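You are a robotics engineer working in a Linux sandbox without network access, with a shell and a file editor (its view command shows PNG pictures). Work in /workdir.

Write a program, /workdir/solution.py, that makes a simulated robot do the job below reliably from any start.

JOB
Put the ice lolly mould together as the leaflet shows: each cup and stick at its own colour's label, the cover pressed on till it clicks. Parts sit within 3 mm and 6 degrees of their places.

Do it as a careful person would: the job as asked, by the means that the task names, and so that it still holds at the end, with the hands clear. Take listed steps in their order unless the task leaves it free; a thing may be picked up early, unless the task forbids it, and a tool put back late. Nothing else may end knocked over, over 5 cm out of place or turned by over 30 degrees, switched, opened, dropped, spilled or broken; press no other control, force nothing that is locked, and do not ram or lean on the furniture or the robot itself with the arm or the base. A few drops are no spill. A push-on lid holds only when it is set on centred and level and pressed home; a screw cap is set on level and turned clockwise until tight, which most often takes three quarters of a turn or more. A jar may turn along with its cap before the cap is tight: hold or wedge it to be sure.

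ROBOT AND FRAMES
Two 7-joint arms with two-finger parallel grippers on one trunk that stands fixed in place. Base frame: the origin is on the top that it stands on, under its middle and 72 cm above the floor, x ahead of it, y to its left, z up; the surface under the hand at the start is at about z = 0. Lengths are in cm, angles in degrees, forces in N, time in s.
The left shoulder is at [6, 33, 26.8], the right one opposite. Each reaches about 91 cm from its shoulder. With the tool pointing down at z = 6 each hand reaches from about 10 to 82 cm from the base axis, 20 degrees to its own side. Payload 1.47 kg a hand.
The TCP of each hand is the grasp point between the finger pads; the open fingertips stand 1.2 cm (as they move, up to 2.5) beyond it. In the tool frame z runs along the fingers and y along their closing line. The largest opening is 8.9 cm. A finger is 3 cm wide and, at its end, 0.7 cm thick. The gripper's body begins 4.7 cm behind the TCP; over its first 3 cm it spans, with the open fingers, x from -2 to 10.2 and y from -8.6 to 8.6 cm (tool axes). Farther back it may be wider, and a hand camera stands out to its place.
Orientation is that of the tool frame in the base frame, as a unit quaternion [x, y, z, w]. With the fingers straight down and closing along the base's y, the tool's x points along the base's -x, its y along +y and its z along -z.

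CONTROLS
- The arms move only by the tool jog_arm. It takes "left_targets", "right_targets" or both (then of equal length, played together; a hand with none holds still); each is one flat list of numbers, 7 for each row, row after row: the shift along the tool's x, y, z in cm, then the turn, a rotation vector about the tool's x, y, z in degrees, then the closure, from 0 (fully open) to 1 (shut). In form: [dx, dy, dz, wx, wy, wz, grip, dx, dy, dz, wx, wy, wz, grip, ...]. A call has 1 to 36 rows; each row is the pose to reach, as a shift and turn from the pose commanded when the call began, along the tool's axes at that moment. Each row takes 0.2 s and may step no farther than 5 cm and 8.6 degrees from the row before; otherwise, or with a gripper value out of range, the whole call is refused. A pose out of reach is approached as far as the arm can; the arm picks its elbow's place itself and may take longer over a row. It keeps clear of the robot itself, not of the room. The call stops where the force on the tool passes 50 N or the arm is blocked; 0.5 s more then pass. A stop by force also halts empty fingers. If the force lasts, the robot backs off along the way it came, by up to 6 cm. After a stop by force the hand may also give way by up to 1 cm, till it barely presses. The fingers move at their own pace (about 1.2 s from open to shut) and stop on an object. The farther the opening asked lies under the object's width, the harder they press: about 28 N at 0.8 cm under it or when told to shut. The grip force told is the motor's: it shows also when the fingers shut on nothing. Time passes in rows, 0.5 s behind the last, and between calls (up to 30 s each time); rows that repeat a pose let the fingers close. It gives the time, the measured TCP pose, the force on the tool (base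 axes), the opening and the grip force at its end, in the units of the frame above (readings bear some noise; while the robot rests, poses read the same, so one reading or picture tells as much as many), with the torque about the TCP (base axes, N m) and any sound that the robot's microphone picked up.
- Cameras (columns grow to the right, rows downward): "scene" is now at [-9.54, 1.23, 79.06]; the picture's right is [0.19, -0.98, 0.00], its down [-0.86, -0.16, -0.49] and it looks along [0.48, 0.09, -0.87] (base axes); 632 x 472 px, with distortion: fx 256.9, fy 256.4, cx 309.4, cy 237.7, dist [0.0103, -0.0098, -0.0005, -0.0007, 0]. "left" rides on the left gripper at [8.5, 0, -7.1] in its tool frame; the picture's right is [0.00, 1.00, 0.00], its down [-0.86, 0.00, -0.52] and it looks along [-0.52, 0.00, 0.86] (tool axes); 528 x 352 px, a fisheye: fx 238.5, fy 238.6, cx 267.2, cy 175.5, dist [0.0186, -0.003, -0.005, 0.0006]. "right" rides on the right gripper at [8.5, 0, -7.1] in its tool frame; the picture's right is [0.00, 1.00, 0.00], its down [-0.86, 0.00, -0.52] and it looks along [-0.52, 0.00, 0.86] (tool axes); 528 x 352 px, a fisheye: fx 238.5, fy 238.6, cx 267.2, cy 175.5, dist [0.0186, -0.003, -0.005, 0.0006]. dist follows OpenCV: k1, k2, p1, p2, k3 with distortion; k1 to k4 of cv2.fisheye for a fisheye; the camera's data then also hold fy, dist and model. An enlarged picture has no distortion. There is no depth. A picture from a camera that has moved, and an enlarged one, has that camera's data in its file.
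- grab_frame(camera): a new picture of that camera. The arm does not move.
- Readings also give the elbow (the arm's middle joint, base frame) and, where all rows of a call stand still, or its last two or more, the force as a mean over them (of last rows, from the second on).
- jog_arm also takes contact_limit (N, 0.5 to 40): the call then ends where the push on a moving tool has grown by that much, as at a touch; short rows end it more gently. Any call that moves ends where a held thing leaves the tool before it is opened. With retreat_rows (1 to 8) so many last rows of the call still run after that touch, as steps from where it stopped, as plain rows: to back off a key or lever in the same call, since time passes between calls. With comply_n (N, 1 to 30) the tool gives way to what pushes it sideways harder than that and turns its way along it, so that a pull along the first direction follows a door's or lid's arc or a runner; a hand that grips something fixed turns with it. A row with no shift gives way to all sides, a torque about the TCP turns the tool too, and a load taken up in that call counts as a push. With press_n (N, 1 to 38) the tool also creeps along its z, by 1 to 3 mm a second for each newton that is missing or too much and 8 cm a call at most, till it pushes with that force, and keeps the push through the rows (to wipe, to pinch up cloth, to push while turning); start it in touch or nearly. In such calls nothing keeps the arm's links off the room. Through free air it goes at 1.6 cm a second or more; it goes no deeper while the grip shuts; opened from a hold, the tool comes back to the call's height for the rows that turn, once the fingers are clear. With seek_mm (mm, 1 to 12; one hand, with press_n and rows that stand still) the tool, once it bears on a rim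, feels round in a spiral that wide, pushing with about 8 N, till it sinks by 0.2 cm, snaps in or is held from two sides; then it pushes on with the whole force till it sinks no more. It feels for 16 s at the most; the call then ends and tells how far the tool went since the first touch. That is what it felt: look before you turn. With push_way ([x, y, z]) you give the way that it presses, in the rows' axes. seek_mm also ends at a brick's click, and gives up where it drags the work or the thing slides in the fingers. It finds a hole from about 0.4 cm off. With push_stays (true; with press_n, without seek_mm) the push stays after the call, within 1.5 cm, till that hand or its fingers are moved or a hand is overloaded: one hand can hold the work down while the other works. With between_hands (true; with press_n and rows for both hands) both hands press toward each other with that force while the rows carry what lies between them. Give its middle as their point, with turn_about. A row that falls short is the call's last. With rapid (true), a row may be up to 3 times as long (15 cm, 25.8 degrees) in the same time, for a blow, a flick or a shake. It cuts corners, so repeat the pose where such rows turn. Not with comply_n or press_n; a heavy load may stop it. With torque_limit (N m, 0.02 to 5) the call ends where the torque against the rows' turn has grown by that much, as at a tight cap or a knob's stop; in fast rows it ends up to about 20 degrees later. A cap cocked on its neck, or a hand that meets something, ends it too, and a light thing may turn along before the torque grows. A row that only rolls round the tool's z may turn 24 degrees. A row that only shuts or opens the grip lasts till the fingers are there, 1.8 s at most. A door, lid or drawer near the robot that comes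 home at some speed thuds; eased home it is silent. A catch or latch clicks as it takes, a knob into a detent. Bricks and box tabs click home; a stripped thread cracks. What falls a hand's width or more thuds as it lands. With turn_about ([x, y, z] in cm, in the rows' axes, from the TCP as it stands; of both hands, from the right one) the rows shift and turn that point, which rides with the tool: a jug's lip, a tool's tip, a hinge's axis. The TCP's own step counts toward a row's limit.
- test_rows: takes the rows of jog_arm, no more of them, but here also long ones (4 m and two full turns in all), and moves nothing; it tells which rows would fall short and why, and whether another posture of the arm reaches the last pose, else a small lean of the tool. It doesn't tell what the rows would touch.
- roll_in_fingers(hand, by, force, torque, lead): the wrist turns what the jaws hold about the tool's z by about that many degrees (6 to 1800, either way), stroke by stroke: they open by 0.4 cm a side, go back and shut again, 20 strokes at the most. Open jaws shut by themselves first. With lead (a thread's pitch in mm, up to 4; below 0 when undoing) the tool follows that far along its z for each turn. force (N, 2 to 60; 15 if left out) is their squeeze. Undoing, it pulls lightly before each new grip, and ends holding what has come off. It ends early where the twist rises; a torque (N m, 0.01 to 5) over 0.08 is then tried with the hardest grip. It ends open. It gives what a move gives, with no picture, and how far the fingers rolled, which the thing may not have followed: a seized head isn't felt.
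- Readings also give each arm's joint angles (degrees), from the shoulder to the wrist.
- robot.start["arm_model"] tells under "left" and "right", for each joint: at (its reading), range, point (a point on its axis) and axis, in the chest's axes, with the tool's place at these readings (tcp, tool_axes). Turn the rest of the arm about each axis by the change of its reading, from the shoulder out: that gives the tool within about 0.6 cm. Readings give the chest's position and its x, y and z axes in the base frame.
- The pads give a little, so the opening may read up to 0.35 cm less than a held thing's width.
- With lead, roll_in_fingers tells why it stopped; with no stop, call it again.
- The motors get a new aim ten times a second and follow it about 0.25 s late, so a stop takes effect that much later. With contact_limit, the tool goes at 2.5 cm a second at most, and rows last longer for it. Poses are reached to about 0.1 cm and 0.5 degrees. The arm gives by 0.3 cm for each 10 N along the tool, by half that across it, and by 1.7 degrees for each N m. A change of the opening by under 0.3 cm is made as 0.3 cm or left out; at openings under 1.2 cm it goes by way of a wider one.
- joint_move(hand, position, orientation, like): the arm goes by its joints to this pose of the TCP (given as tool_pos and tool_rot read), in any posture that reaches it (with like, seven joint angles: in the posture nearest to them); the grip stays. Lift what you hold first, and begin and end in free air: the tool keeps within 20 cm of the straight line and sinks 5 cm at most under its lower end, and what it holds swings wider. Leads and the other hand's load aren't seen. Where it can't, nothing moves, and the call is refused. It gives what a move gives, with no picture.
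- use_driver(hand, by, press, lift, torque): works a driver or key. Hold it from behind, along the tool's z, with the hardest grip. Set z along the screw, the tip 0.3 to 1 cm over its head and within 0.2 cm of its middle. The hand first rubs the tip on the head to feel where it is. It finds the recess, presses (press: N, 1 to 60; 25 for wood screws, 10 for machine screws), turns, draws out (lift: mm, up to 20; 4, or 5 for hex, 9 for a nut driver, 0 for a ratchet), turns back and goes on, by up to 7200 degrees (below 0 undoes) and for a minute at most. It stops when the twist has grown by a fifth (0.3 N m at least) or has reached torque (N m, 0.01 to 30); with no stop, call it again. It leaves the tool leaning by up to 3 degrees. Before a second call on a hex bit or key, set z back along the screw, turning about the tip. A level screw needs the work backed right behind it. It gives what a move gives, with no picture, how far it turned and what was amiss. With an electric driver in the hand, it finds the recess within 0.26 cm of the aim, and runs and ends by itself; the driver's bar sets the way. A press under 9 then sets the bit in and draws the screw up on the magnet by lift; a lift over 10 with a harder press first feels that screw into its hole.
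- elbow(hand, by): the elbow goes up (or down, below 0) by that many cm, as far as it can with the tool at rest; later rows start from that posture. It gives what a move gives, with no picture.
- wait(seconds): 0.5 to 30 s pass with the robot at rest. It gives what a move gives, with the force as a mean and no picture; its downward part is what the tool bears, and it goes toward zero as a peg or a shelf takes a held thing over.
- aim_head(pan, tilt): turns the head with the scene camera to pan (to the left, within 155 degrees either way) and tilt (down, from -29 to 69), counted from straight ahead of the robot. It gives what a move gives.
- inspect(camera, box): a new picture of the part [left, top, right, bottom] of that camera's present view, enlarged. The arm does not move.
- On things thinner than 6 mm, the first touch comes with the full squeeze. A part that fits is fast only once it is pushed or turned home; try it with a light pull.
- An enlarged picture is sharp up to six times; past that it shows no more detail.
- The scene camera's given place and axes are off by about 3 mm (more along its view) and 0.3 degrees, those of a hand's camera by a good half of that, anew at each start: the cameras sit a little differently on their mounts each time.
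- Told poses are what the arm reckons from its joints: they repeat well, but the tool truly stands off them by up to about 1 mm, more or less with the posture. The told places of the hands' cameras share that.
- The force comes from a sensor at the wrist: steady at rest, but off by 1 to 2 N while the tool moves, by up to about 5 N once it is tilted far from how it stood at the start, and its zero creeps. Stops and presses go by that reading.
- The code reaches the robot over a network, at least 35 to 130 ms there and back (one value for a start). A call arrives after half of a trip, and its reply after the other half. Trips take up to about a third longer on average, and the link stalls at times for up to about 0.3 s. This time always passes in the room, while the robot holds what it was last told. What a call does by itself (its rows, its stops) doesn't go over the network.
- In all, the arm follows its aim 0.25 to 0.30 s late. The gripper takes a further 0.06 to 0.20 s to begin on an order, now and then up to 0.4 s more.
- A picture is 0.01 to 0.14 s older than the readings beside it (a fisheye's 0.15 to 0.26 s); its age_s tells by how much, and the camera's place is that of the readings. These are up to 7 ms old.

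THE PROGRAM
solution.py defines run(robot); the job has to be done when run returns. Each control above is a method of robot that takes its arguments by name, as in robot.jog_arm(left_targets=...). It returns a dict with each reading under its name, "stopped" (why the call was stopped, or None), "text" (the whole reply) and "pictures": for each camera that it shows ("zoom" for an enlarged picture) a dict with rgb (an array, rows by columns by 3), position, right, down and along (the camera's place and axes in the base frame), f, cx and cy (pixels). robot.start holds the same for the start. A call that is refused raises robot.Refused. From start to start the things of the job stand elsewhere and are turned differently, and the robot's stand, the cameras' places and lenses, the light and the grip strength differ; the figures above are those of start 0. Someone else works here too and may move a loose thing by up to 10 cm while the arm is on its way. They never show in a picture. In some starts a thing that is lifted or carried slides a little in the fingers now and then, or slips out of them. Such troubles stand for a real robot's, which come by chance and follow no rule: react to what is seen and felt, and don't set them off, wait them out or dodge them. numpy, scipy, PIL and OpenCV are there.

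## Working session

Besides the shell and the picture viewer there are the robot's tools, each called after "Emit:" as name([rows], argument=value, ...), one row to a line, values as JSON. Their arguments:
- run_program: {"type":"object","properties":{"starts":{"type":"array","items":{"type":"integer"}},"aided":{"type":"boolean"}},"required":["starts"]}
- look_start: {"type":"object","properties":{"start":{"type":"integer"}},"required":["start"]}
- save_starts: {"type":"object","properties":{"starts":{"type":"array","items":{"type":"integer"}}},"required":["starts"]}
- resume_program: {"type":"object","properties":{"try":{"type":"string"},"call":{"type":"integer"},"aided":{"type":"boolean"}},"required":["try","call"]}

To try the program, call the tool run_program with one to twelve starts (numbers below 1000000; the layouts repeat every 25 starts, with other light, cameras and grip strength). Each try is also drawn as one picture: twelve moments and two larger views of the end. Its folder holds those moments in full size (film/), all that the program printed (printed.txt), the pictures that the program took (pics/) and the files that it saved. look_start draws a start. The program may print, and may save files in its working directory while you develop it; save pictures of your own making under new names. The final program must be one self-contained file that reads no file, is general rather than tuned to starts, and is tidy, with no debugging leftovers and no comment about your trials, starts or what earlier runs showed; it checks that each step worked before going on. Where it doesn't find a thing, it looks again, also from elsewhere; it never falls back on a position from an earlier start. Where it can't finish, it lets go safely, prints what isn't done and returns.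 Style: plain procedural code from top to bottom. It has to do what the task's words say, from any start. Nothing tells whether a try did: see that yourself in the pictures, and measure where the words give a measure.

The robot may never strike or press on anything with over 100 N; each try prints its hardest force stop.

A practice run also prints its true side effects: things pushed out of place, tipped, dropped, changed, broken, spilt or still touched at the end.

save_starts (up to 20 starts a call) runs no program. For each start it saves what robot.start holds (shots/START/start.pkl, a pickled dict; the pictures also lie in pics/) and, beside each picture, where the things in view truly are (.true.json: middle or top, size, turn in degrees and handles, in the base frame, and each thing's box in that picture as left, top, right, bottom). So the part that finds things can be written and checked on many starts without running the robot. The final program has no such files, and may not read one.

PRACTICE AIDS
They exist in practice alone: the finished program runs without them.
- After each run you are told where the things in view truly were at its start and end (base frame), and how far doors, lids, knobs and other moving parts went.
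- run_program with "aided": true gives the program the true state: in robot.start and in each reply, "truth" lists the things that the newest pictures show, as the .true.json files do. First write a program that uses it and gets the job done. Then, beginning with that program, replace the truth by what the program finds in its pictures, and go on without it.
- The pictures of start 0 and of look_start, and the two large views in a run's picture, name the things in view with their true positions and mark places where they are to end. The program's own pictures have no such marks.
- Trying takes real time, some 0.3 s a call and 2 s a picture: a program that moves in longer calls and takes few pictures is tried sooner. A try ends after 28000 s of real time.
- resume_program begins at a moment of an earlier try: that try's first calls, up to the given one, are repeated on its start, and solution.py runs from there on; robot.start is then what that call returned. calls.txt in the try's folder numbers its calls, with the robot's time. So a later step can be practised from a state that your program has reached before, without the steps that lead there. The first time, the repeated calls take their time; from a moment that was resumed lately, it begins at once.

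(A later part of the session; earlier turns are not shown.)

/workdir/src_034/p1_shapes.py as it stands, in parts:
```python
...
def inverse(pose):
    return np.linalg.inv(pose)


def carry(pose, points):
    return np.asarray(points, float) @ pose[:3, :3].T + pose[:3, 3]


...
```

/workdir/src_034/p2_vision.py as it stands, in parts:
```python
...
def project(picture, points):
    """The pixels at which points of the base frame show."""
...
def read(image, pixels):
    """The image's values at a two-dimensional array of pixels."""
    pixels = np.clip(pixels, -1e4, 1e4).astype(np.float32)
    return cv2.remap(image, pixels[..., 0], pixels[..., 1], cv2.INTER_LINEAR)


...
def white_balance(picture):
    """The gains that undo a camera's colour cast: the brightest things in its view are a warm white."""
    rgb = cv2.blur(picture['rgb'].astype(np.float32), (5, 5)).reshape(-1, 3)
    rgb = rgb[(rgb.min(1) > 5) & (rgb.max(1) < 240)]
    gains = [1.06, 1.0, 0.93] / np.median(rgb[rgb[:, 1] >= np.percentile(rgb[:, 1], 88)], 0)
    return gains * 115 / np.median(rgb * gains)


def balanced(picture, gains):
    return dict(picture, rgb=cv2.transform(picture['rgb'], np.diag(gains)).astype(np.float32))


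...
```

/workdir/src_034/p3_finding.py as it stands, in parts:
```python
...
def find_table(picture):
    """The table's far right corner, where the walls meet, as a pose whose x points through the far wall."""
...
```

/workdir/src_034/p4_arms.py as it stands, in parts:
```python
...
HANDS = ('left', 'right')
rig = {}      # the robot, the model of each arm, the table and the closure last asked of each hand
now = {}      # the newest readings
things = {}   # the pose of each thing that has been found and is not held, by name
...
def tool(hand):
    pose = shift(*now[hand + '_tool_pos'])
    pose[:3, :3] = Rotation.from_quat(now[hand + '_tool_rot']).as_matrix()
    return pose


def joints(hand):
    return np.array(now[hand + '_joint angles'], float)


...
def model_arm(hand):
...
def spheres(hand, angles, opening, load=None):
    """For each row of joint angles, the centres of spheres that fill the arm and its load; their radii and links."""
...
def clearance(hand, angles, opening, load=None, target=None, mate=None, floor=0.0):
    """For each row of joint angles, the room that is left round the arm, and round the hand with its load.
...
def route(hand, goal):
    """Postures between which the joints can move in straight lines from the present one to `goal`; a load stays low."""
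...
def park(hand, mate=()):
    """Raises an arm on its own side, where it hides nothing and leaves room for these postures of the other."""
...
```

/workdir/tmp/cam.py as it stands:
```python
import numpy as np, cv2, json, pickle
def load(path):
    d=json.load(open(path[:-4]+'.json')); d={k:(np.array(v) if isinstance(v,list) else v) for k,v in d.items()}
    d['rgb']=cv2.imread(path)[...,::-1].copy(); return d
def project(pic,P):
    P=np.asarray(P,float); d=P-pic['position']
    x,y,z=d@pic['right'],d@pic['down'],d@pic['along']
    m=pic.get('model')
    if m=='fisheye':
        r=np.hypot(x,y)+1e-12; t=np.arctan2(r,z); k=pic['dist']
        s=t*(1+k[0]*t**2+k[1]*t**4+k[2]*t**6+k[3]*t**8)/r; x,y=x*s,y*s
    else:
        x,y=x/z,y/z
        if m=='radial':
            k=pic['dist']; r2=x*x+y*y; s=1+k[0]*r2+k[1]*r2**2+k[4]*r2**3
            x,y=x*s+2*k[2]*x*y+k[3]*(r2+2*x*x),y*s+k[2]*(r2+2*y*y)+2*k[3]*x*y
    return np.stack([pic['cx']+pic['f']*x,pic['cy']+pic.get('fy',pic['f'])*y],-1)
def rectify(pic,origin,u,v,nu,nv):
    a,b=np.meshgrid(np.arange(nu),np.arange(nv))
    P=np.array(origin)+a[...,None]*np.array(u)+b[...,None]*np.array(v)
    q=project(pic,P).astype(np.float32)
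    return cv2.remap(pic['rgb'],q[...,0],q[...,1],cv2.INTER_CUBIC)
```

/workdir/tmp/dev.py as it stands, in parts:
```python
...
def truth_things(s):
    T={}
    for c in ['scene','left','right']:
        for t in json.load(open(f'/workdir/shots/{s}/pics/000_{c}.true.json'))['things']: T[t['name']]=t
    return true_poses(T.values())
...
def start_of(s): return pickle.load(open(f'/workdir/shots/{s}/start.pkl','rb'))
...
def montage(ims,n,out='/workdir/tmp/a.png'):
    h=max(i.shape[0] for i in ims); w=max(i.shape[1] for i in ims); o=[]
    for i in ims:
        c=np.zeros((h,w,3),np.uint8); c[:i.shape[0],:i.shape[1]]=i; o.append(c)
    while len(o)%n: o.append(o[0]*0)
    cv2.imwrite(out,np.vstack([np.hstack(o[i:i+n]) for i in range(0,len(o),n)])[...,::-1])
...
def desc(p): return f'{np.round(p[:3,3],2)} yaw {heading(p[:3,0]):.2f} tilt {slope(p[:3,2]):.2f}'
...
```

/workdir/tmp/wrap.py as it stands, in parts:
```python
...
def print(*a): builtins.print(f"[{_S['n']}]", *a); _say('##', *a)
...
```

```bash
cd /workdir; sed -n 1,150p src/p6_task.py
```

```text
# ---------------------------------------------------------------- handling the parts

# How each kind of part may be held by its top: a cost, the width that the fingers close on, and the point between them.
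TOP_GRIPS = {'cup': ((0, 5.5, shift(z=7.5)), (8, 3.3, shift(z=7.5) @ turn(z=90))),
             'cover': ((0, 5.6, shift(z=1.8)), (3, 5.6, shift(x=-3, z=1.8)), (3, 5.6, shift(x=3, z=1.8))),
             'stick': ((0, 1.0, shift(z=7.2) @ turn(z=90)), (8, 2.2, shift(z=7.2)))}
# How it may be held when it lies: a cost, its axes along which the fingers may close, and the block between them.
SIDE_GRIPS = {'cup': ((0, (0, 1), block(1.22, 2.22, 0.2, 4.6)), (8, (0, 1), block(1.65, 2.75, CUP_RIM, CUP_TOP)),
                      (20, (2,), block(1.0, 2.0, 0, CUP_TOP))),
              'cover': [(0, (1, 2), block(2, 2.8, COVER_FOOT, COVER_TOP, x=x)) for x in (-7, 7)]
              + [(0, (1,), block(1.1, 2.4, 0, COVER_FOOT, x=x)) for x in PINS],
              'stick': ((0, (0, 1), block(0.15, 0.65, 0.3, 4.7)), (8, (0, 1), block(0.5, 1.1, 6.0, STICK_TOP)),
                        (16, (2,), block(1.4, 2.2, BLADE, GUARD_TOP)), (20, (1,), block(0.7, 2.4, BLADE, GUARD_TOP)))}
# The height of a part's foot while it is carried, and just before it goes into its place.
CARRY, HOVER = 14.5, {'cup': 9.0, 'cover': 10.6, 'stick': 10.0}
# How far beside the rack a held part leaves the view of it free.
BESIDE = {'cup': 9.0, 'cover': 14.0, 'stick': 9.0}
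# How much wider than a part the fingers open: as a rule, and where room is short.
PLAY, TIGHT_PLAY = 2.0, 1.2
NEAR = 4.5   # from this far before its grip a hand takes a last look at a part
PULL = 7.0   # how far a part is pulled from where it cannot be gripped
TOUCH = 3.0  # the force, in N, that counts as a touch
WITHIN_REACH = np.array([33.0, 0.0, 0.0])  # the middle of the patch that both hands reach well
PATIENCE = 15


def top_grips(across, point):
    """Grips from above round a point, upright or leaning and either way round; with their costs."""
    grips = []
    for cost, lean, aside in ((0, 0, 0), (4, -20, 0), (7, 15, 0), (12, 45, 1)):
        depth = (1 - (1.3 - aside) * abs(np.sin(np.radians(lean)))) / np.cos(np.radians(lean))
        grips += [(cost, point @ turn(z=flip) @ DOWN @ turn(y=lean) @ shift(aside, 0, depth - tip_reach(across)))
                  for flip in (0, 180)]
    return grips


def usual_grips(name):
    _, across, point = TOP_GRIPS[kind_of(name)][0]
    return across, [grip for _, grip in top_grips(across, point)[:2]]


def side_grips(name, opening, axis, centre, half):
    """At each lean, the best grip on a block of a lying part for which the fingers have room; with their costs."""
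    pose, across, grips = things[name] @ centre, 2 * half[axis], []
    level = shift(*pose[:3, 3]) @ turn(z=heading(pose[:3, axis]) + 90) @ turn(x=slope(pose[:3, axis]) - 90) @ DOWN
    points = carry(pose, list(itertools.product(*np.linspace(-half, half, 7).T)))
    nearby = [part for part in things if part == 'leaflet' or apart(things[part], pose)[0] < 30]
    balls = np.vstack([hand_spheres(across + 0.5)] + [hand_spheres(opening) - [0, 0, back, 0] for back in (0, 0.6, 2, 4)])
    aside, depth = np.mgrid[-2.4:2.5:0.6, 1.3:-2.1:-0.25].reshape(2, -1)
    shifts = np.column_stack([aside, 0 * aside, depth - tip_reach(across)])
    for lean, flip in itertools.product((0, -20, 15, -35, 30, -50, 45, 60), (0, 180)):
        frame = level @ turn(z=flip) @ turn(y=lean)
        x, _, z = carry(inverse(frame), points).T
        covered = ((np.abs(x - aside[:, None]) < 1.1) & (z < depth[:, None] - 0.65)).any(1)
        centres = carry(frame, shifts[:, None] + balls[:, :3])
        room = (np.minimum(centres[..., 2] - 0.2, gaps_to(centres, nearby)) - balls[:, 3]).min(1)
        costs = np.where(covered & (room > 0.08), abs(lean) / 4 + 2 * np.abs(aside) + 2 * (1.3 - depth), np.inf)
        if np.isfinite(costs.min()):
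            grips.append((costs.min(), inverse(things[name]) @ frame @ shift(*shifts[costs.argmin()])))
    return grips


def grips_for(name):
    """Yields the ways to pick a part up as it now rests, as (cost, width, opening, grips with their own costs)."""
    pose, kind = things[name], kind_of(name)
    for surcharge, play in ((0, PLAY), (20, TIGHT_PLAY)):
        for cost, across, point in TOP_GRIPS[kind] if is_upright(pose) else ():
            yield cost + surcharge, across, across + play, top_grips(across, point)
        for cost, axes, (centre, half) in () if is_upright(pose) else SIDE_GRIPS[kind]:
            for axis in axes:
                opening = min(2 * half[axis] + play, OPEN)
                grips = abs(pose[2, axis]) < 0.8 and side_grips(name, opening, axis, centre, half)
                if grips:
                    yield cost + surcharge + 10 * abs(pose[2, axis]), 2 * half[axis], opening, grips


def leaves_top_free(name, grip, across):
    """Whether the other hand could take a part by its top while it is held in this grip."""
    top_width, tops = usual_grips(name)
    giver, taker = hand_spheres(across + PLAY), hand_spheres(top_width + PLAY)
    return any((cdist(carry(grip, giver[:, :3]), carry(top, taker[:, :3])) - giver[:, 3:] - taker[:, 3]).min() > 0.6
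               for top in tops)


def is_upright(pose):
    return slope(pose[:3, 2]) < 35


def picking_way(name, grip):
    """The tool's poses on its way to a grip: down from above, and for a lying part along the fingers at the end."""
    goal = things[name] @ grip
    near = things[name] @ shift(z=NEAR) @ grip if is_upright(things[name]) else goal @ shift(z=-NEAR)
    return line(shift(z=CARRY - 1 - NEAR) @ near, near, 3) + [goal]


def placing_ways(name, grip):
    """Ways that show the rack from beside it and then lead a part, held in this grip, into its place."""
    ways = []
    for flip, side in itertools.product((0, 180), (-1, 1)):
        seat = things['rack'] @ places[name] @ turn(z=flip)
        above = shift(z=CARRY - seat[2, 3]) @ seat @ grip
        beside = things['rack'] @ shift(z=CARRY) @ turn(z=flip) @ grip @ shift(y=side * BESIDE[kind_of(name)])
        ways.append(line(shift(z=above[2, 3] - beside[2, 3]) @ beside, above, 3)[:-1] + line(above, seat @ grip, 3))
    return ways


def picking_plan(hand, name, cost, across, opening, options):
    """The least cost of these grips for a hand; then the hand, the width, the opening, the grips and their costs."""
    grips, extra = [grip for _, grip in options], cost + np.array([own for own, _ in options], float)
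    for miss in misses:
        extra += [25 * np.less(apart(miss, things[name] @ grip), (1.5, 12)).all() for grip in grips]
    if is_upright(things[name]):
        placing = [best_way(hand, placing_ways(name, grip), across + PLAY, (name, inverse(grip)), name, [])[0]
                   for grip in grips[::2]]
        extra += np.minimum(np.repeat(placing, 2), 60 if kind_of(name) == 'stick' else 20)
    else:
        extra += [0 if leaves_top_free(name, grip, across) else 20 for grip in grips]
    costs = rate_ways(hand, [picking_way(name, grip) for grip in grips], opening, None, name, [])[0] + extra
    return costs.min(), hand, across, opening, grips, extra


def picking_plans(name):
    """The plans to pick a part up, the best first; kinds of grip that cannot beat it are left out."""
    plans = []
    for option in grips_for(name):
        if plans and plans[0][0] < option[0] + 4:
            break
        plans = sorted(plans + [picking_plan(hand, name, *option) for hand in HANDS], key=lambda plan: plan[0])
    return plans


def feel_way(hand, goal, name):
    """Moves the fingers slowly toward a part, and gives up if they touch something too soon."""
    if apart(rig[hand]['aim'], goal)[0] > 0.1:
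        slide(hand, goal, 0.5, contact_limit=TOUCH)
    if apart(tool(hand), goal)[0] > 0.5:
        slide(hand, tool(hand) @ shift(z=-4))
        raise Setback(f'the fingers met something on their way to the {name}')


def close_on(hand, name, grip, across):
    """Shuts the fingers on a part, and makes sure that they hold it."""
    opening = width(hand)
    set_opening(hand, across - 1.0)
    if not is_holding(hand, across) or width(hand) > across + 0.4:
        found = width(hand)
        set_opening(hand, opening)
        slide(hand, tool(hand) @ shift(z=-3))
        raise Setback(f'the fingers closed to {found} cm on the {name}')
```

```bash
cd /workdir; cat > tmp/q41.py <<'E'
exec(open('/workdir/tmp/dev.py').read())
for s in (1041,16,41,1016):
    st=start_of(s)
    print(s,{k:st[k] for k in st if k.endswith('angles') or k.endswith('tool_pos') or k.endswith('elbow') or k.startswith('head')})
E
export OMP_NUM_THREADS=1; python tmp/q41.py; cat tmp/fake.py | head -80
```

```text
1041 {'left_tool_pos': [38.78, 5.52, 32.35], 'left_joint angles': [32.5, -10.1, 6.8, 112.1, 1.2, 78.0, -141.1], 'left_elbow': [5.71, 32.5, 56.59], 'right_tool_pos': [34.36, -30.97, 26.27], 'right_joint angles': [-67.5, -66.4, 45.7, 140.8, 41.2, 95.4, 139.5], 'right_elbow': [-0.21, -8.11, 41.92], 'head pan, tilt': [8.2, 62.4]}
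16 {'left_tool_pos': [37.88, 10.24, 34.23], 'left_joint angles': [49.4, -17.3, -11.6, 115.4, -3.5, 81.5, -141.2], 'left_elbow': [4.29, 36.6, 56.3], 'right_tool_pos': [38.18, -26.08, 29.67], 'right_joint angles': [41.5, -32.4, -23.0, 132.7, -12.4, 77.9, -155.6], 'right_elbow': [-1.29, -42.2, 54.1], 'head pan, tilt': [7.4, 62.4]}
41 {'left_tool_pos': [31.74, 4.36, 37.18], 'left_joint angles': [42.8, -17.5, 4.2, 111.2, 1.5, 86.3, -133.4], 'left_elbow': [2.89, 35.3, 56.3], 'right_tool_pos': [38.99, -25.05, 29.59], 'right_joint angles': [41.8, -30.0, -22.5, 131.4, -11.4, 76.9, -155.3], 'right_elbow': [-0.52, -41.5, 54.58], 'head pan, tilt': [7.5, 62.8]}
1016 {'left_tool_pos': [31.65, 4.9, 37.18], 'left_joint angles': [41.9, -18.3, 4.6, 111.8, 1.5, 86.5, -133.8], 'left_elbow': [2.59, 35.51, 56.3], 'right_tool_pos': [33.33, -20.58, 37.2], 'right_joint angles': [50.6, -35.8, -17.3, 123.3, -10.0, 91.3, -143.8], 'right_elbow': [-1.11, -44.1, 53.49], 'head pan, tilt': [7.8, 62.9]}
exec(open('/workdir/tmp/dev.py').read())
np.set_printoptions(precision=1,suppress=True,linewidth=200)
def put(hand,q):
    p=links(rig[hand],q[None])[0,7]
    now[hand+'_joint angles']=list(q); now[hand+'_tool_pos']=list(p[:3,3]); now[hand+'_tool_rot']=Rotation.from_matrix(p[:3,:3]).as_quat(); rig[hand]['aim']=p
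stat={'calls':0,'room':9}
def travel(hand,goal):
    r=route(hand,goal); put(hand,goal); stat['calls']+=sum(1+int((np.abs(b-a)/[45,45,45,45,70,70,180]).max()) for a,b in zip(r,r[1:]))
    if len(r)>4: print('   long route',hand,len(r))
def slide(hand,goal,pace=2,**k):
    if hand in loads and k:
        low=carry(goal@loads[hand][1],np.vstack([b['points'] for b in SHAPES[kind_of(loads[hand][0])]['solids']]))[:,2].min()
        if low<0: goal=shift(z=-low)@goal
    q=joints(hand)[None]; a=tool(hand)
    for g in np.linspace(a,goal,4)[1:] if apart(a,goal)[1]<3 else [goal]:
        u,_,vt=np.linalg.svd(g[:3,:3]); g=g.copy(); g[:3,:3]=u@vt
        q,ok=solve(rig[hand],q,g[None],10)
    if not ok[0]: print('   slide not ok',hand,q,goal[:3,3])
    put(hand,q[0]); stat['calls']+=1
    room=clearance(hand,q,width(hand))[0][0]
    if room<0: print('   arm room',hand,room)
    return {'stopped':None}
def set_opening(hand,w): now[hand+'_grip_width']=float(np.clip(w,0,OPEN))
def close_on(hand,name,grip,across):
    now[hand+'_grip_width']=across; rig[hand]['holding']=across; loads[hand]=name,inverse(grip)
    log.append(f"{name}:{hand[0]}{slope(-tool(hand)[:3,2]):.0f}"+('' if across==TOP_GRIPS[kind_of(name)][0][1] else f'/{across}')+('F' if joints(hand)[5]<0 else '')+(f"[{tool(other(hand))[:3,2]}]" if len(loads)>1 else ''))
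take_picture=lambda *a:None
sight=lambda p,n:True
look_round=lambda p,n:None
refit=lambda p,n,pose,r,f=0:(pose,1)
check_grip=lambda h,c:True
fit=lambda p,s,pose,*a,**k:(pose,1)
check_place=lambda p,n:None
has_clicked=lambda:True
def survey(n): lost.discard(n)
if os.path.exists('/workdir/tmp/fake_extra.py'): exec(open('/workdir/tmp/fake_extra.py').read())
for s in [int(a) for a in sys.argv[1:]] or range(25):
    st=start_of(s); now.clear(); now.update(st); things.clear(); things.update({k:v for k,v in truth_things(s).items() if k!='stand'}); loads.clear(); mounted.clear(); lost.clear()
    if s==6: things['purple stick']=on_table(0.5,-17,-139)@shift(z=.6)
    rig.update(random=np.random.default_rng(0),table=find_table(balanced(st['pictures']['scene'],np.ones(3))),setbacks=0)
    for h in HANDS: rig[h]=model_arm(h); rig[h]['aim']=tool(h)
    places['cover']=shift(z=7)
    for c,x in zip(('orange','green','purple','yellow'),HOLES): places[c+' cup']=shift(x,0,.8); places[c+' stick']=shift(x,0,3.75)
    rig['labelled']=things['rack']; log=[]; t0=time.time(); stat['calls']=0
    for h in HANDS: park(h)
    for n in PARTS:
        if n not in things: print('   unknown',n); continue
        try: persist(mount,n)
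        except Setback as e: print('   FAIL',n,e); loads.clear()
    print(s,' '.join(log).replace(' cup','C').replace(' stick','S').replace('yellow','y').replace('purple','p').replace('green','g').replace('orange','o'),stat['calls'],round(time.time()-t0),flush=True)
```

View /workdir/runs/036_start1041/film.png

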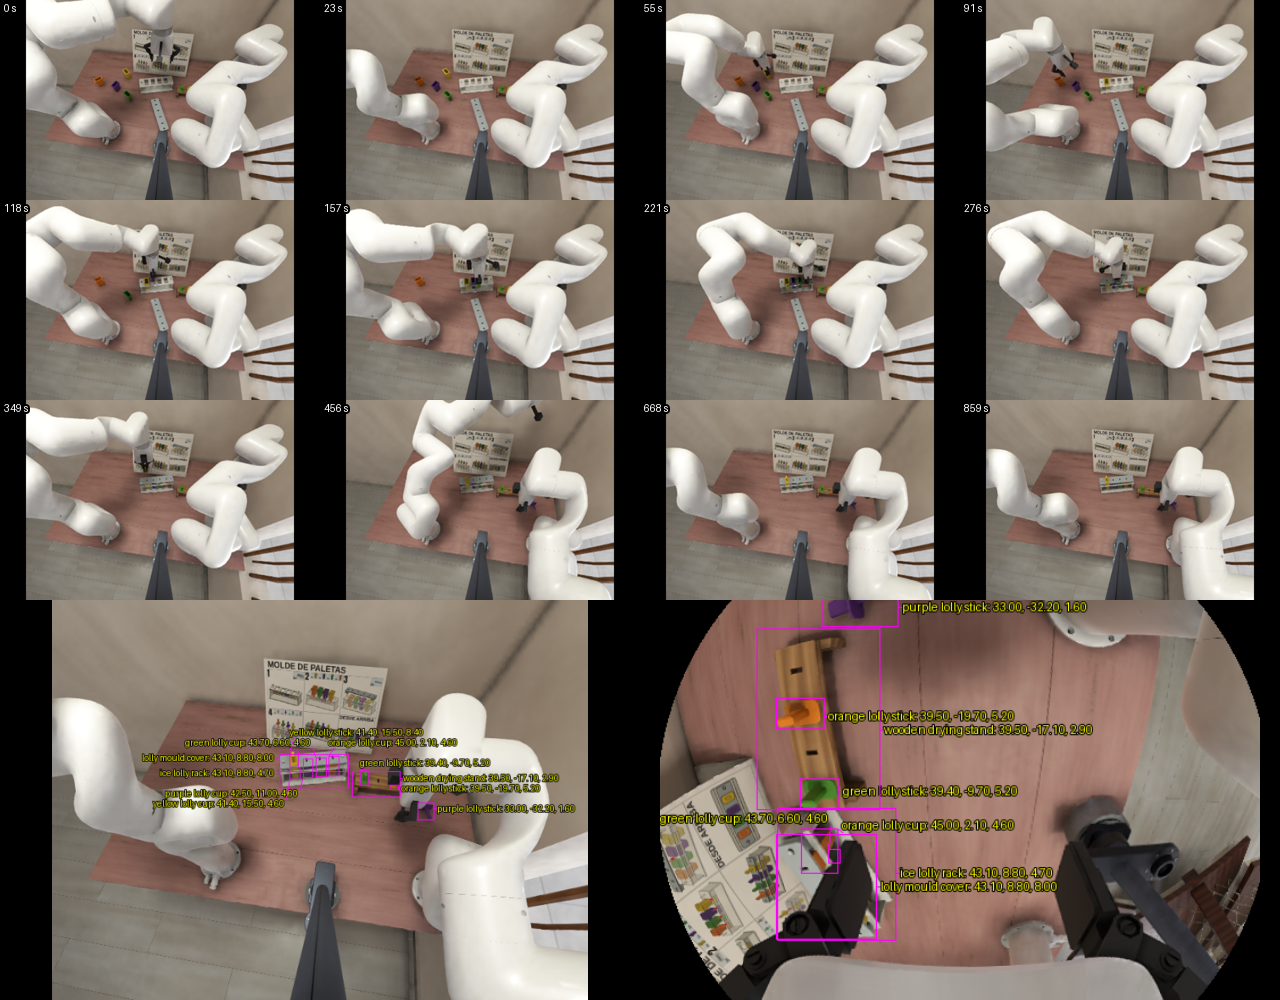

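```bash
cd /workdir; cat > tmp/q41.py <<'E'
exec(open('/workdir/tmp/dev.py').read())
np.set_printoptions(precision=1,suppress=True,linewidth=200)
st=start_of(1041); now.update(st)
rig.update(random=np.random.default_rng(0),table=find_table(balanced(st['pictures']['scene'],np.ones(3))),setbacks=0)
for h in HANDS: rig[h]=model_arm(h); rig[h]['aim']=tool(h)
print('table',desc(rig['table']))
T=truth_things(1041); things['leaflet']=T['leaflet']
for k,v in T.items(): print(k,desc(v))
print(rig['right']['range'])
for h in HANDS: print(h,clearance(h,joints(h)[None],8.9),clearance(h,joints(h)[None],8.9,floor=10))
c,r,l=spheres('right',joints('right')[None],8.9)
tt=carry(inverse(rig['table']),c[0])
for k in range(len(l)):
    if l[k]<7: print(l[k],c[0,k],tt[k],r[k])
def travel(hand,goal):
    print('goal',goal,clearance(hand,goal[None],8.9)); t0=time.time()
    try: r=route(hand,goal); print(np.array(r),time.time()-t0)
    except Blocked as e: print(e,time.time()-t0)
rise=lambda *a:None
for i in range(4): park('right')
E
export OMP_NUM_THREADS=1; python tmp/q41.py
```

```text
table [ 74.  -35.5   0. ] yaw 0.00 tilt 0.00
rack [42.9  9.1  0. ] yaw 105.00 tilt 0.00
orange cup [38.6 50.4  0. ] yaw -137.00 tilt 0.00
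orange stick [ 39.5 -19.5   0.6] yaw -90.00 tilt 0.00
green cup [29.6 26.7  0. ] yaw 144.00 tilt 0.00
green stick [39.5 -9.5  0.6] yaw -90.00 tilt 0.00
purple cup [36.1 37.2  0. ] yaw 66.00 tilt 0.00
purple stick [ 28.6 -32.9   2.7] yaw 9.00 tilt 104.00
yellow cup [48.5 32.6  0. ] yaw -43.00 tilt 0.00
yellow stick [ 39.5 -14.5   0.6] yaw -90.00 tilt 0.00
cover [20.8  3.8  0. ] yaw -155.00 tilt 0.00
wood stand [ 39.5 -17.    0. ] yaw -90.00 tilt 0.00
leaflet [64.6  8.6  0. ] yaw -89.00 tilt 0.00
[[-175.  175.]
 [-116.  118.]
 [-175.  175.]
 [  30.  181.]
 [-175.  175.]
 [ -95.  146.]
 [-175.  175.]]
left (array([16.8]), array([15.2])) (array([10.3]), array([15.2]))
right (array([-1.5]), array([-2.2])) (array([-1.5]), array([-2.2]))
0 [  4.6 -33.6  26.8] [-69.4   1.9  26.8] 6.5
0 [  7.6 -32.4  26.8] [-66.4   3.1  26.8] 6.5
0 [ 10.6 -31.1  26.8] [-63.4   4.4  26.8] 6.5
1 [ 13.8 -29.8  26.8] [-60.2   5.7  26.8] 6.5
1 [ 12.3 -26.   28.6] [-61.7   9.5  28.6] 6.5
1 [ 10.7 -22.2  30.4] [-63.3  13.3  30.4] 6.5
1 [ 10.7 -22.2  30.4] [-63.3  13.3  30.4] 6.5
1 [  5.7 -21.2  31.6] [-68.3  14.3  31.6] 6.5
1 [  0.7 -20.3  32.8] [-73.3  15.2  32.8] 6.5
2 [  0.7 -20.3  32.8] [-73.3  15.2  32.8] 6.2
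2 [ -0.7 -16.9  34.4] [-74.7  18.6  34.4] 6.2
2 [ -2.1 -13.5  36. ] [-76.1  22.   36. ] 6.2
2 [ 0.8 -7.1 40.5] [-73.2  28.4  40.5] 6.1
2 [-1.8 -9.6 43.6] [-75.8  25.9  43.6] 6.1
2 [ -4.3 -12.1  46.8] [-78.3  23.4  46.8] 6.1
3 [ -4.5 -12.4  47.1] [-78.5  23.1  47.1] 6.0
3 [ -1.  -13.2  49.4] [-75.   22.3  49.4] 6.0
3 [  2.6 -14.   51.6] [-71.4  21.5  51.6] 6.0
3 [  6.2 -14.8  53.9] [-67.8  20.7  53.9] 6.0
3 [  6.2 -14.8  53.9] [-67.8  20.7  53.9] 6.0
3 [  9.6 -12.8  50.7] [-64.4  22.7  50.7] 6.0
3 [ 13.  -10.8  47.5] [-61.   24.7  47.5] 6.0
4 [ 12.  -11.8  48.8] [-62.   23.7  48.8] 6.0
4 [ 15.8 -15.1  49.3] [-58.2  20.4  49.3] 6.0
4 [ 19.5 -18.3  49.8] [-54.5  17.2  49.8] 6.0
4 [ 18.9 -23.7  50.1] [-55.1  11.8  50.1] 5.4
4 [ 22.3 -26.6  50.5] [-51.7   8.9  50.5] 5.4
4 [ 25.7 -29.5  50.9] [-48.3   6.   50.9] 5.4
5 [ 29.6 -24.9  50.9] [-44.4  10.6  50.9] 5.6
5 [ 32.  -27.9  51.6] [-42.    7.6  51.6] 5.6
5 [ 34.4 -31.   52.4] [-39.6   4.5  52.4] 5.6
5 [ 34.4 -31.   52.4] [-39.6   4.5  52.4] 5.6
5 [ 34.4 -31.   47.6] [-39.6   4.5  47.6] 5.6
5 [ 34.4 -31.   42.9] [-39.6   4.5  42.9] 5.6
goal [110.  -10.    0.   40.    0.  135.  139.5] (array([-2.2]), array([0.4]))
the right arm finds no free way 3.968445062637329
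goal [110.  -10.    0.   40.    0.  135.  139.5] (array([-2.2]), array([0.4]))
the right arm finds no free way 3.815976142883301
goal [110.  -10.    0.   40.    0.  135.  139.5] (array([-2.2]), array([0.4]))
the right arm finds no free way 3.8728444576263428
goal [110.  -10.    0.   40.    0.  135.  139.5] (array([-2.2]), array([0.4]))
the right arm finds no free way 3.8084588050842285
```

```bash
cd /workdir; cat > tmp/q42.py <<'E'
import pickle,glob,numpy as np
for f in sorted(glob.glob('/workdir/shots/*/start.pkl'),key=lambda f:int(f.split('/')[-2])):
    st=pickle.load(open(f,'rb')); s=int(f.split('/')[-2])
    for h in ('left','right'):
        q=np.array(st[h+'_joint angles'])
        if st[h+'_elbow'][2]<50 or abs(q[4])>25 or q[6]>0: print(s,s%25,h,q,st[h+'_elbow'],st[h+'_tool_pos'])
print(len(glob.glob('/workdir/shots/*/start.pkl')))
E
python tmp/q42.py
```

```text
6 6 right [-55.1 -61.1  19.6 140.8  17.4  98.4 137.3] [-5.9, -12.91, 45.31] [25.41, -38.62, 32.97]
9 9 right [-66.  -20.4  39.2 125.5  13.5  71.2 146.9] [6.39, -25.78, 55.7] [42.95, -47.46, 27.05]
13 13 right [-54.6 -34.2  19.  122.2  10.5  90.6 141.4] [0.19, -21.92, 53.82] [33.69, -46.93, 37.08]
14 14 right [-64.4 -26.6  34.  121.5  14.7  81.4 144.4] [4.71, -23.4, 54.99] [40.44, -46.59, 32.53]
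17 17 right [-64.9 -19.5  45.9 119.8  14.4  74.5 155.5] [6.69, -25.71, 55.61] [46.27, -41.63, 29.05]
19 19 right [-64.  -23.9  27.6 119.2  10.9  82.3 140.1] [4.81, -25.1, 55.5] [38.43, -51.28, 33.78]
20 20 right [-54.4 -24.3  16.6 124.3   6.9  79.2 139.5] [2.81, -26.01, 55.61] [35.87, -53.09, 32.04]
22 22 right [-51.3 -35.9  19.5 123.1  11.3  91.2 145. ] [-0.89, -21.58, 53.4] [34.09, -44.31, 37.04]
24 24 right [-91.9 -64.9  55.1 129.6  48.5  97.3 127.6] [11.08, -7.89, 42.0] [40.76, -36.76, 26.76]
37 12 right [-60.3 -25.9  40.8 123.9  17.1  76.9 153.6] [4.4, -23.3, 54.9] [43.58, -40.22, 29.65]
106 6 right [-54.8 -59.8  19.5 138.5  17.1  99.3 138.1] [-5.7, -13.31, 45.8] [25.78, -38.46, 34.03]
109 9 right [-60.9 -19.   25.3 121.9   8.3  75.5 141.2] [5.49, -27.5, 56.1] [39.46, -53.37, 30.21]
112 12 right [-53.4 -39.   32.7 125.   19.9  89.3 152.9] [-0.71, -19.29, 52.4] [37.86, -36.01, 34.55]
113 13 right [-54.4 -30.   16.4 124.3   8.1  84.6 139.2] [1.22, -23.8, 54.69] [34.02, -50.72, 34.49]
114 14 right [-66.1 -21.2  32.3 115.7  11.2  82.6 142.9] [5.99, -26.03, 55.7] [40.79, -50.43, 34.17]
116 16 right [-54.3 -36.9  36.8 128.3  21.1  83.3 153.9] [0.2, -19.58, 52.77] [39.57, -35.82, 31.21]
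119 19 right [-62.4 -26.3  32.4 116.3  13.8  86.6 146.4] [4.3, -23.72, 55.01] [40.48, -45.51, 35.76]
120 20 right [-54.6 -37.4  18.5 124.1  11.3  91.7 140.8] [-0.7, -20.79, 53.11] [32.57, -45.9, 37.12]
122 22 right [-68.3 -22.5  38.1 127.8  14.5  70.8 142.7] [6.3, -24.89, 55.48] [41.16, -49.1, 26.57]
124 24 right [-54.6 -43.   34.7 124.3  22.8  92.9 153.5] [-1.29, -17.61, 51.22] [37.14, -33.37, 35.39]
128 3 right [-67.1 -31.8  53.6 114.2  25.1  86.2 160.2] [4.9, -19.6, 53.4] [45.83, -30.72, 33.48]
130 5 right [-53.8 -47.6  39.  124.1  27.9  95.5 157.8] [-2.5, -15.8, 49.59] [36.84, -28.01, 35.01]
131 6 right [-51.  -63.6  21.6 151.5  19.3  90.3 139.1] [-7.6, -13.1, 44.21] [25.64, -38.54, 27.04]
134 9 right [-49.3 -36.8  14.6 125.7   8.7  90.3 142.5] [-1.79, -21.9, 53.31] [32.04, -46.44, 36.42]
137 12 right [-50.3 -43.3  37.  133.9  24.6  83.7 155.5] [-2.4, -17.91, 51.01] [37.5, -32.48, 29.53]
138 13 right [-64.3 -24.5  27.9 124.2  11.5  78.  139.2] [4.81, -24.79, 55.4] [38.04, -51.6, 30.99]
139 14 right [-53.3 -35.1  24.7 129.8  14.1  83.  145.5] [-0.0, -21.28, 53.49] [36.15, -43.78, 32.12]
141 16 right [-62.4 -25.1  43.4 110.6  16.9  88.3 157.6] [4.98, -23.39, 54.99] [44.8, -37.33, 36.68]
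144 19 right [-57.8 -23.8  22.1 126.3   9.1  76.  140.3] [3.69, -25.71, 55.6] [37.41, -52.02, 30.03]
145 20 right [-57.1 -20.6  20.4 124.2   7.3  75.3 140.2] [4.4, -27.21, 55.99] [37.86, -53.81, 30.04]
147 22 right [-63.7 -25.   35.1 121.5  14.3  79.6 146.2] [4.99, -24.11, 55.21] [41.45, -46.21, 31.74]
149 24 right [-55.1 -39.6  36.1 131.7  22.3  82.6 151.4] [-0.3, -18.6, 52.12] [38.41, -36.47, 30.11]
156 6 right [-53.8 -62.8  22.7 147.5  20.1  93.2 138.2] [-6.5, -12.59, 44.5] [26.18, -38.17, 29.01]
159 9 right [-62.8 -22.2  35.7 119.5  12.9  79.1 148.3] [5.51, -25.3, 55.5] [42.69, -46.19, 31.85]
162 12 right [-55.  -10.7  39.8 112.7   7.   75.7 162.7] [7.88, -29.9, 56.32] [48.93, -41.73, 30.63]
163 13 right [-55.8 -24.8  16.2 121.9   6.8  82.1 138. ] [2.9, -25.8, 55.49] [35.13, -53.59, 33.75]
164 14 right [-63.6 -27.7  35.8 125.   16.2  78.4 145.4] [4.4, -22.8, 54.71] [40.83, -45.11, 30.54]
166 16 right [-58.3 -23.5  46.2 123.4  17.4  74.2 160.5] [4.79, -23.91, 55.08] [45.71, -35.9, 28.16]
169 19 right [-62.9 -23.5  34.2 117.6  13.   82.3 147.4] [5.1, -24.81, 55.39] [41.87, -46.31, 33.66]
170 20 right [-54.1 -23.8  16.3 119.7   6.5  83.3 140.1] [2.9, -26.3, 55.59] [36.12, -52.91, 34.61]
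172 22 right [-65.  -20.2  38.1 121.   12.6  75.5 148.2] [6.3, -25.98, 55.71] [43.39, -47.05, 29.75]
177 2 right [-59.4 -15.8  45.3 116.4  11.5  75.2 161.7] [7.01, -27.29, 55.99] [47.96, -39.18, 29.92]
181 6 right [-65.9 -63.8  31.3 139.   28.1  99.8 134.4] [-1.5, -9.7, 43.78] [29.21, -35.9, 31.64]
184 9 right [-62.6 -25.9  32.4 116.   13.6  86.4 146.3] [4.5, -23.9, 55.1] [40.57, -45.85, 35.79]
187 12 right [-61.4 -28.8  36.  119.9  16.6  84.3 149.4] [3.7, -22.4, 54.51] [41.37, -42.1, 33.89]
188 13 right [-51.9 -35.8  25.  124.   14.2  89.1 148.6] [-0.41, -21.21, 53.41] [36.39, -41.46, 35.69]
189 14 right [-54.2 -24.2  16.5 123.8   6.8  79.5 139.9] [2.92, -26.09, 55.6] [36.03, -53.04, 32.26]
191 16 right [-57.5 -36.6  45.1 133.3  25.8  75.9 154.6] [1.3, -18.79, 52.49] [41.2, -33.99, 26.25]
194 19 right [-62.  -28.9  34.3 116.3  15.8  88.2 148.4] [3.7, -22.49, 54.59] [40.69, -42.72, 36.28]
195 20 right [-67.1 -23.3  36.3 126.4  14.1  73.2 142.7] [5.88, -24.7, 55.4] [40.87, -48.97, 27.96]
197 22 right [-67.1 -19.2  32.5 116.2  10.4  80.2 142.3] [6.51, -26.91, 55.91] [41.07, -51.91, 32.99]
1041 16 right [-67.5 -66.4  45.7 140.8  41.2  95.4 139.5] [-0.21, -8.11, 41.92] [34.36, -30.97, 26.27]
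128
```

```bash
cd /workdir; cat > tmp/q43.py <<'E'
exec(open('/workdir/tmp/dev.py').read())
np.set_printoptions(precision=1,suppress=True,linewidth=200)
ims=[]
for s in (1041,16,41,1016,116,141,166,191):
    st=start_of(s); now.update(st)
    pic=balanced(st['pictures']['scene'],white_balance(st['pictures']['scene']))
    tb=find_table(pic); T=truth_things(s)
    print(s,desc(tb),'leaflet',desc(T['leaflet']),'rack',desc(T['rack']))
    if s in (1041,16):
        im=np.ascontiguousarray(st['pictures']['scene']['rgb'])
        pts=carry(tb,np.vstack([np.linspace([0,0,0],[-80,0,0],40),np.linspace([0,0,0],[0,120,0],40),np.linspace([-61,0,0],[-61,0,50],20),np.linspace([0,0,0],[0,0,40],20)]))
        for p in project(pic,pts): cv2.circle(im,tuple(p.round().astype(int)),1,(0,255,255),-1)
        ims.append(im)
montage(ims,2)
print(json.load(open('/workdir/shots/1041/pics/000_scene.true.json')).keys())
E
export OMP_NUM_THREADS=1; python tmp/q43.py; grep -n "def find_table" -A40 src/p3_finding.py
```

```text
1041 [ 74.  -35.5   0. ] yaw 0.00 tilt 0.00 leaflet [64.6  8.6  0. ] yaw -89.00 tilt 0.00 rack [42.9  9.1  0. ] yaw 105.00 tilt 0.00
16 [ 74.  -48.5   0. ] yaw 0.00 tilt 0.00 leaflet [64.6  8.6  0. ] yaw -89.00 tilt 0.00 rack [42.9  9.2  0. ] yaw 105.00 tilt 0.00
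41 [ 74.5 -47.5   0. ] yaw 0.00 tilt 0.00 leaflet [64.6  8.6  0. ] yaw -89.00 tilt 0.00 rack [42.9  9.2  0. ] yaw 105.00 tilt 0.00
1016 [ 74.5 -48.    0. ] yaw 0.00 tilt 0.00 leaflet [64.6  8.6  0. ] yaw -89.00 tilt 0.00 rack [42.9  9.2  0. ] yaw 105.00 tilt 0.00
116 [ 75.  -48.5   0. ] yaw 0.00 tilt 0.00 leaflet [64.6  8.6  0. ] yaw -89.00 tilt 0.00 rack [42.9  9.1  0. ] yaw 105.00 tilt 0.00
141 [ 75.5 -49.    0. ] yaw 0.00 tilt 0.00 leaflet [64.6  8.6  0. ] yaw -89.00 tilt 0.00 rack [42.9  9.2  0. ] yaw 105.00 tilt 0.00
166 [ 75.  -48.5   0. ] yaw 0.00 tilt 0.00 leaflet [64.6  8.6  0. ] yaw -89.00 tilt 0.00 rack [42.9  9.2  0. ] yaw 105.00 tilt 0.00
191 [ 74.5 -48.    0. ] yaw 0.00 tilt 0.00 leaflet [64.6  8.6  0. ] yaw -89.00 tilt 0.00 rack [42.9  9.1  0. ] yaw 105.00 tilt 0.00
dict_keys(['time_s', 'things'])
18:def find_table(picture):
19-    """The table's far right corner, where the walls meet, as a pose whose x points through the far wall."""
20-    redness, covered = plan_view(picture, 'red', 0.0, 2)
21-    near = covered & (np.linalg.norm(GRID[::2, ::2] - [30, 0], axis=-1) < 40)
22-    wood = covered & (np.abs(redness - np.percentile(redness[near], 75)) < 0.09)
23-    wood = cv2.morphologyEx(wood.astype(np.uint8), cv2.MORPH_OPEN, np.ones((7, 7)))
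24-    _, patches, stats, _ = cv2.connectedComponentsWithStats(wood)
25-    points = GRID[::2, ::2][(patches > 0) & (stats[patches, 4] > 300)]
26-
27-    def sharpness(yaw):
28-        along = points @ turn(z=yaw)[:2, :2] + np.random.default_rng(0).uniform(-0.25, 0.25, points.shape)
29-        return sum(np.square(np.diff(np.histogram(a, np.arange(-200, 200))[0])).sum() for a in along.T)
30-
31-    yaw = max(np.arange(-90, 0), key=sharpness)
32-    facing = min(turn(z=yaw), turn(z=yaw + 90), key=lambda pose: np.ptp(points @ pose[:2, 0]))
33-    points = points @ facing[:2, :2]
34-    return facing @ shift(points[:, 0].max(), points[:, 1].min())
35-
36-
37-def straddles(corners, pitch=2.0):
38-    """Pairs of points just within and just beyond the edges of a flat face."""
39-    normal = np.cross(corners[1] - corners[0], corners[2] - corners[1])
40-    pairs = []
41-    for a, b in zip(corners, np.roll(corners, -1, 0)):
42-        outward = unit(np.cross(b - a, normal))
43-        count = max(round(np.linalg.norm(b - a) / pitch), 1)
44-        pairs += [a + (b - a) * (k + 0.5) / count + np.outer([-0.7, 0.7], outward) for k in range(count)]
45-    return np.array(pairs)
46-
47-
48-# For each large thing: the colour that sets it off, by how much, and where.
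49-OUTLINES = {
50-    'leaflet': ('grey', 0.2, straddles(np.array([[-21, -9.5, 0], [21, -9.5, 0], [21, 5.3, 26.5], [-21, 5.3, 26.5]]), 4)),
51-    'rack': ('grey', 0.25, np.vstack([straddles(ring(12.0, 3.6, 0, RACK_TOP))]
52-                                     + [straddles(ring(1.43, 2.53, 0, RACK_TOP, x=x))[:, ::-1] for x in HOLES])),
53-    'cover': ('grey', 0.6, straddles(ring(11.7, 2.8, 0, COVER_TOP))),
54-    'stand': ('wood', 0.7, straddles(ring(10.5, 2.8, 0, STAND_TOP))),
55-}
56-
57-
58-def large_guesses(picture, kind):
```

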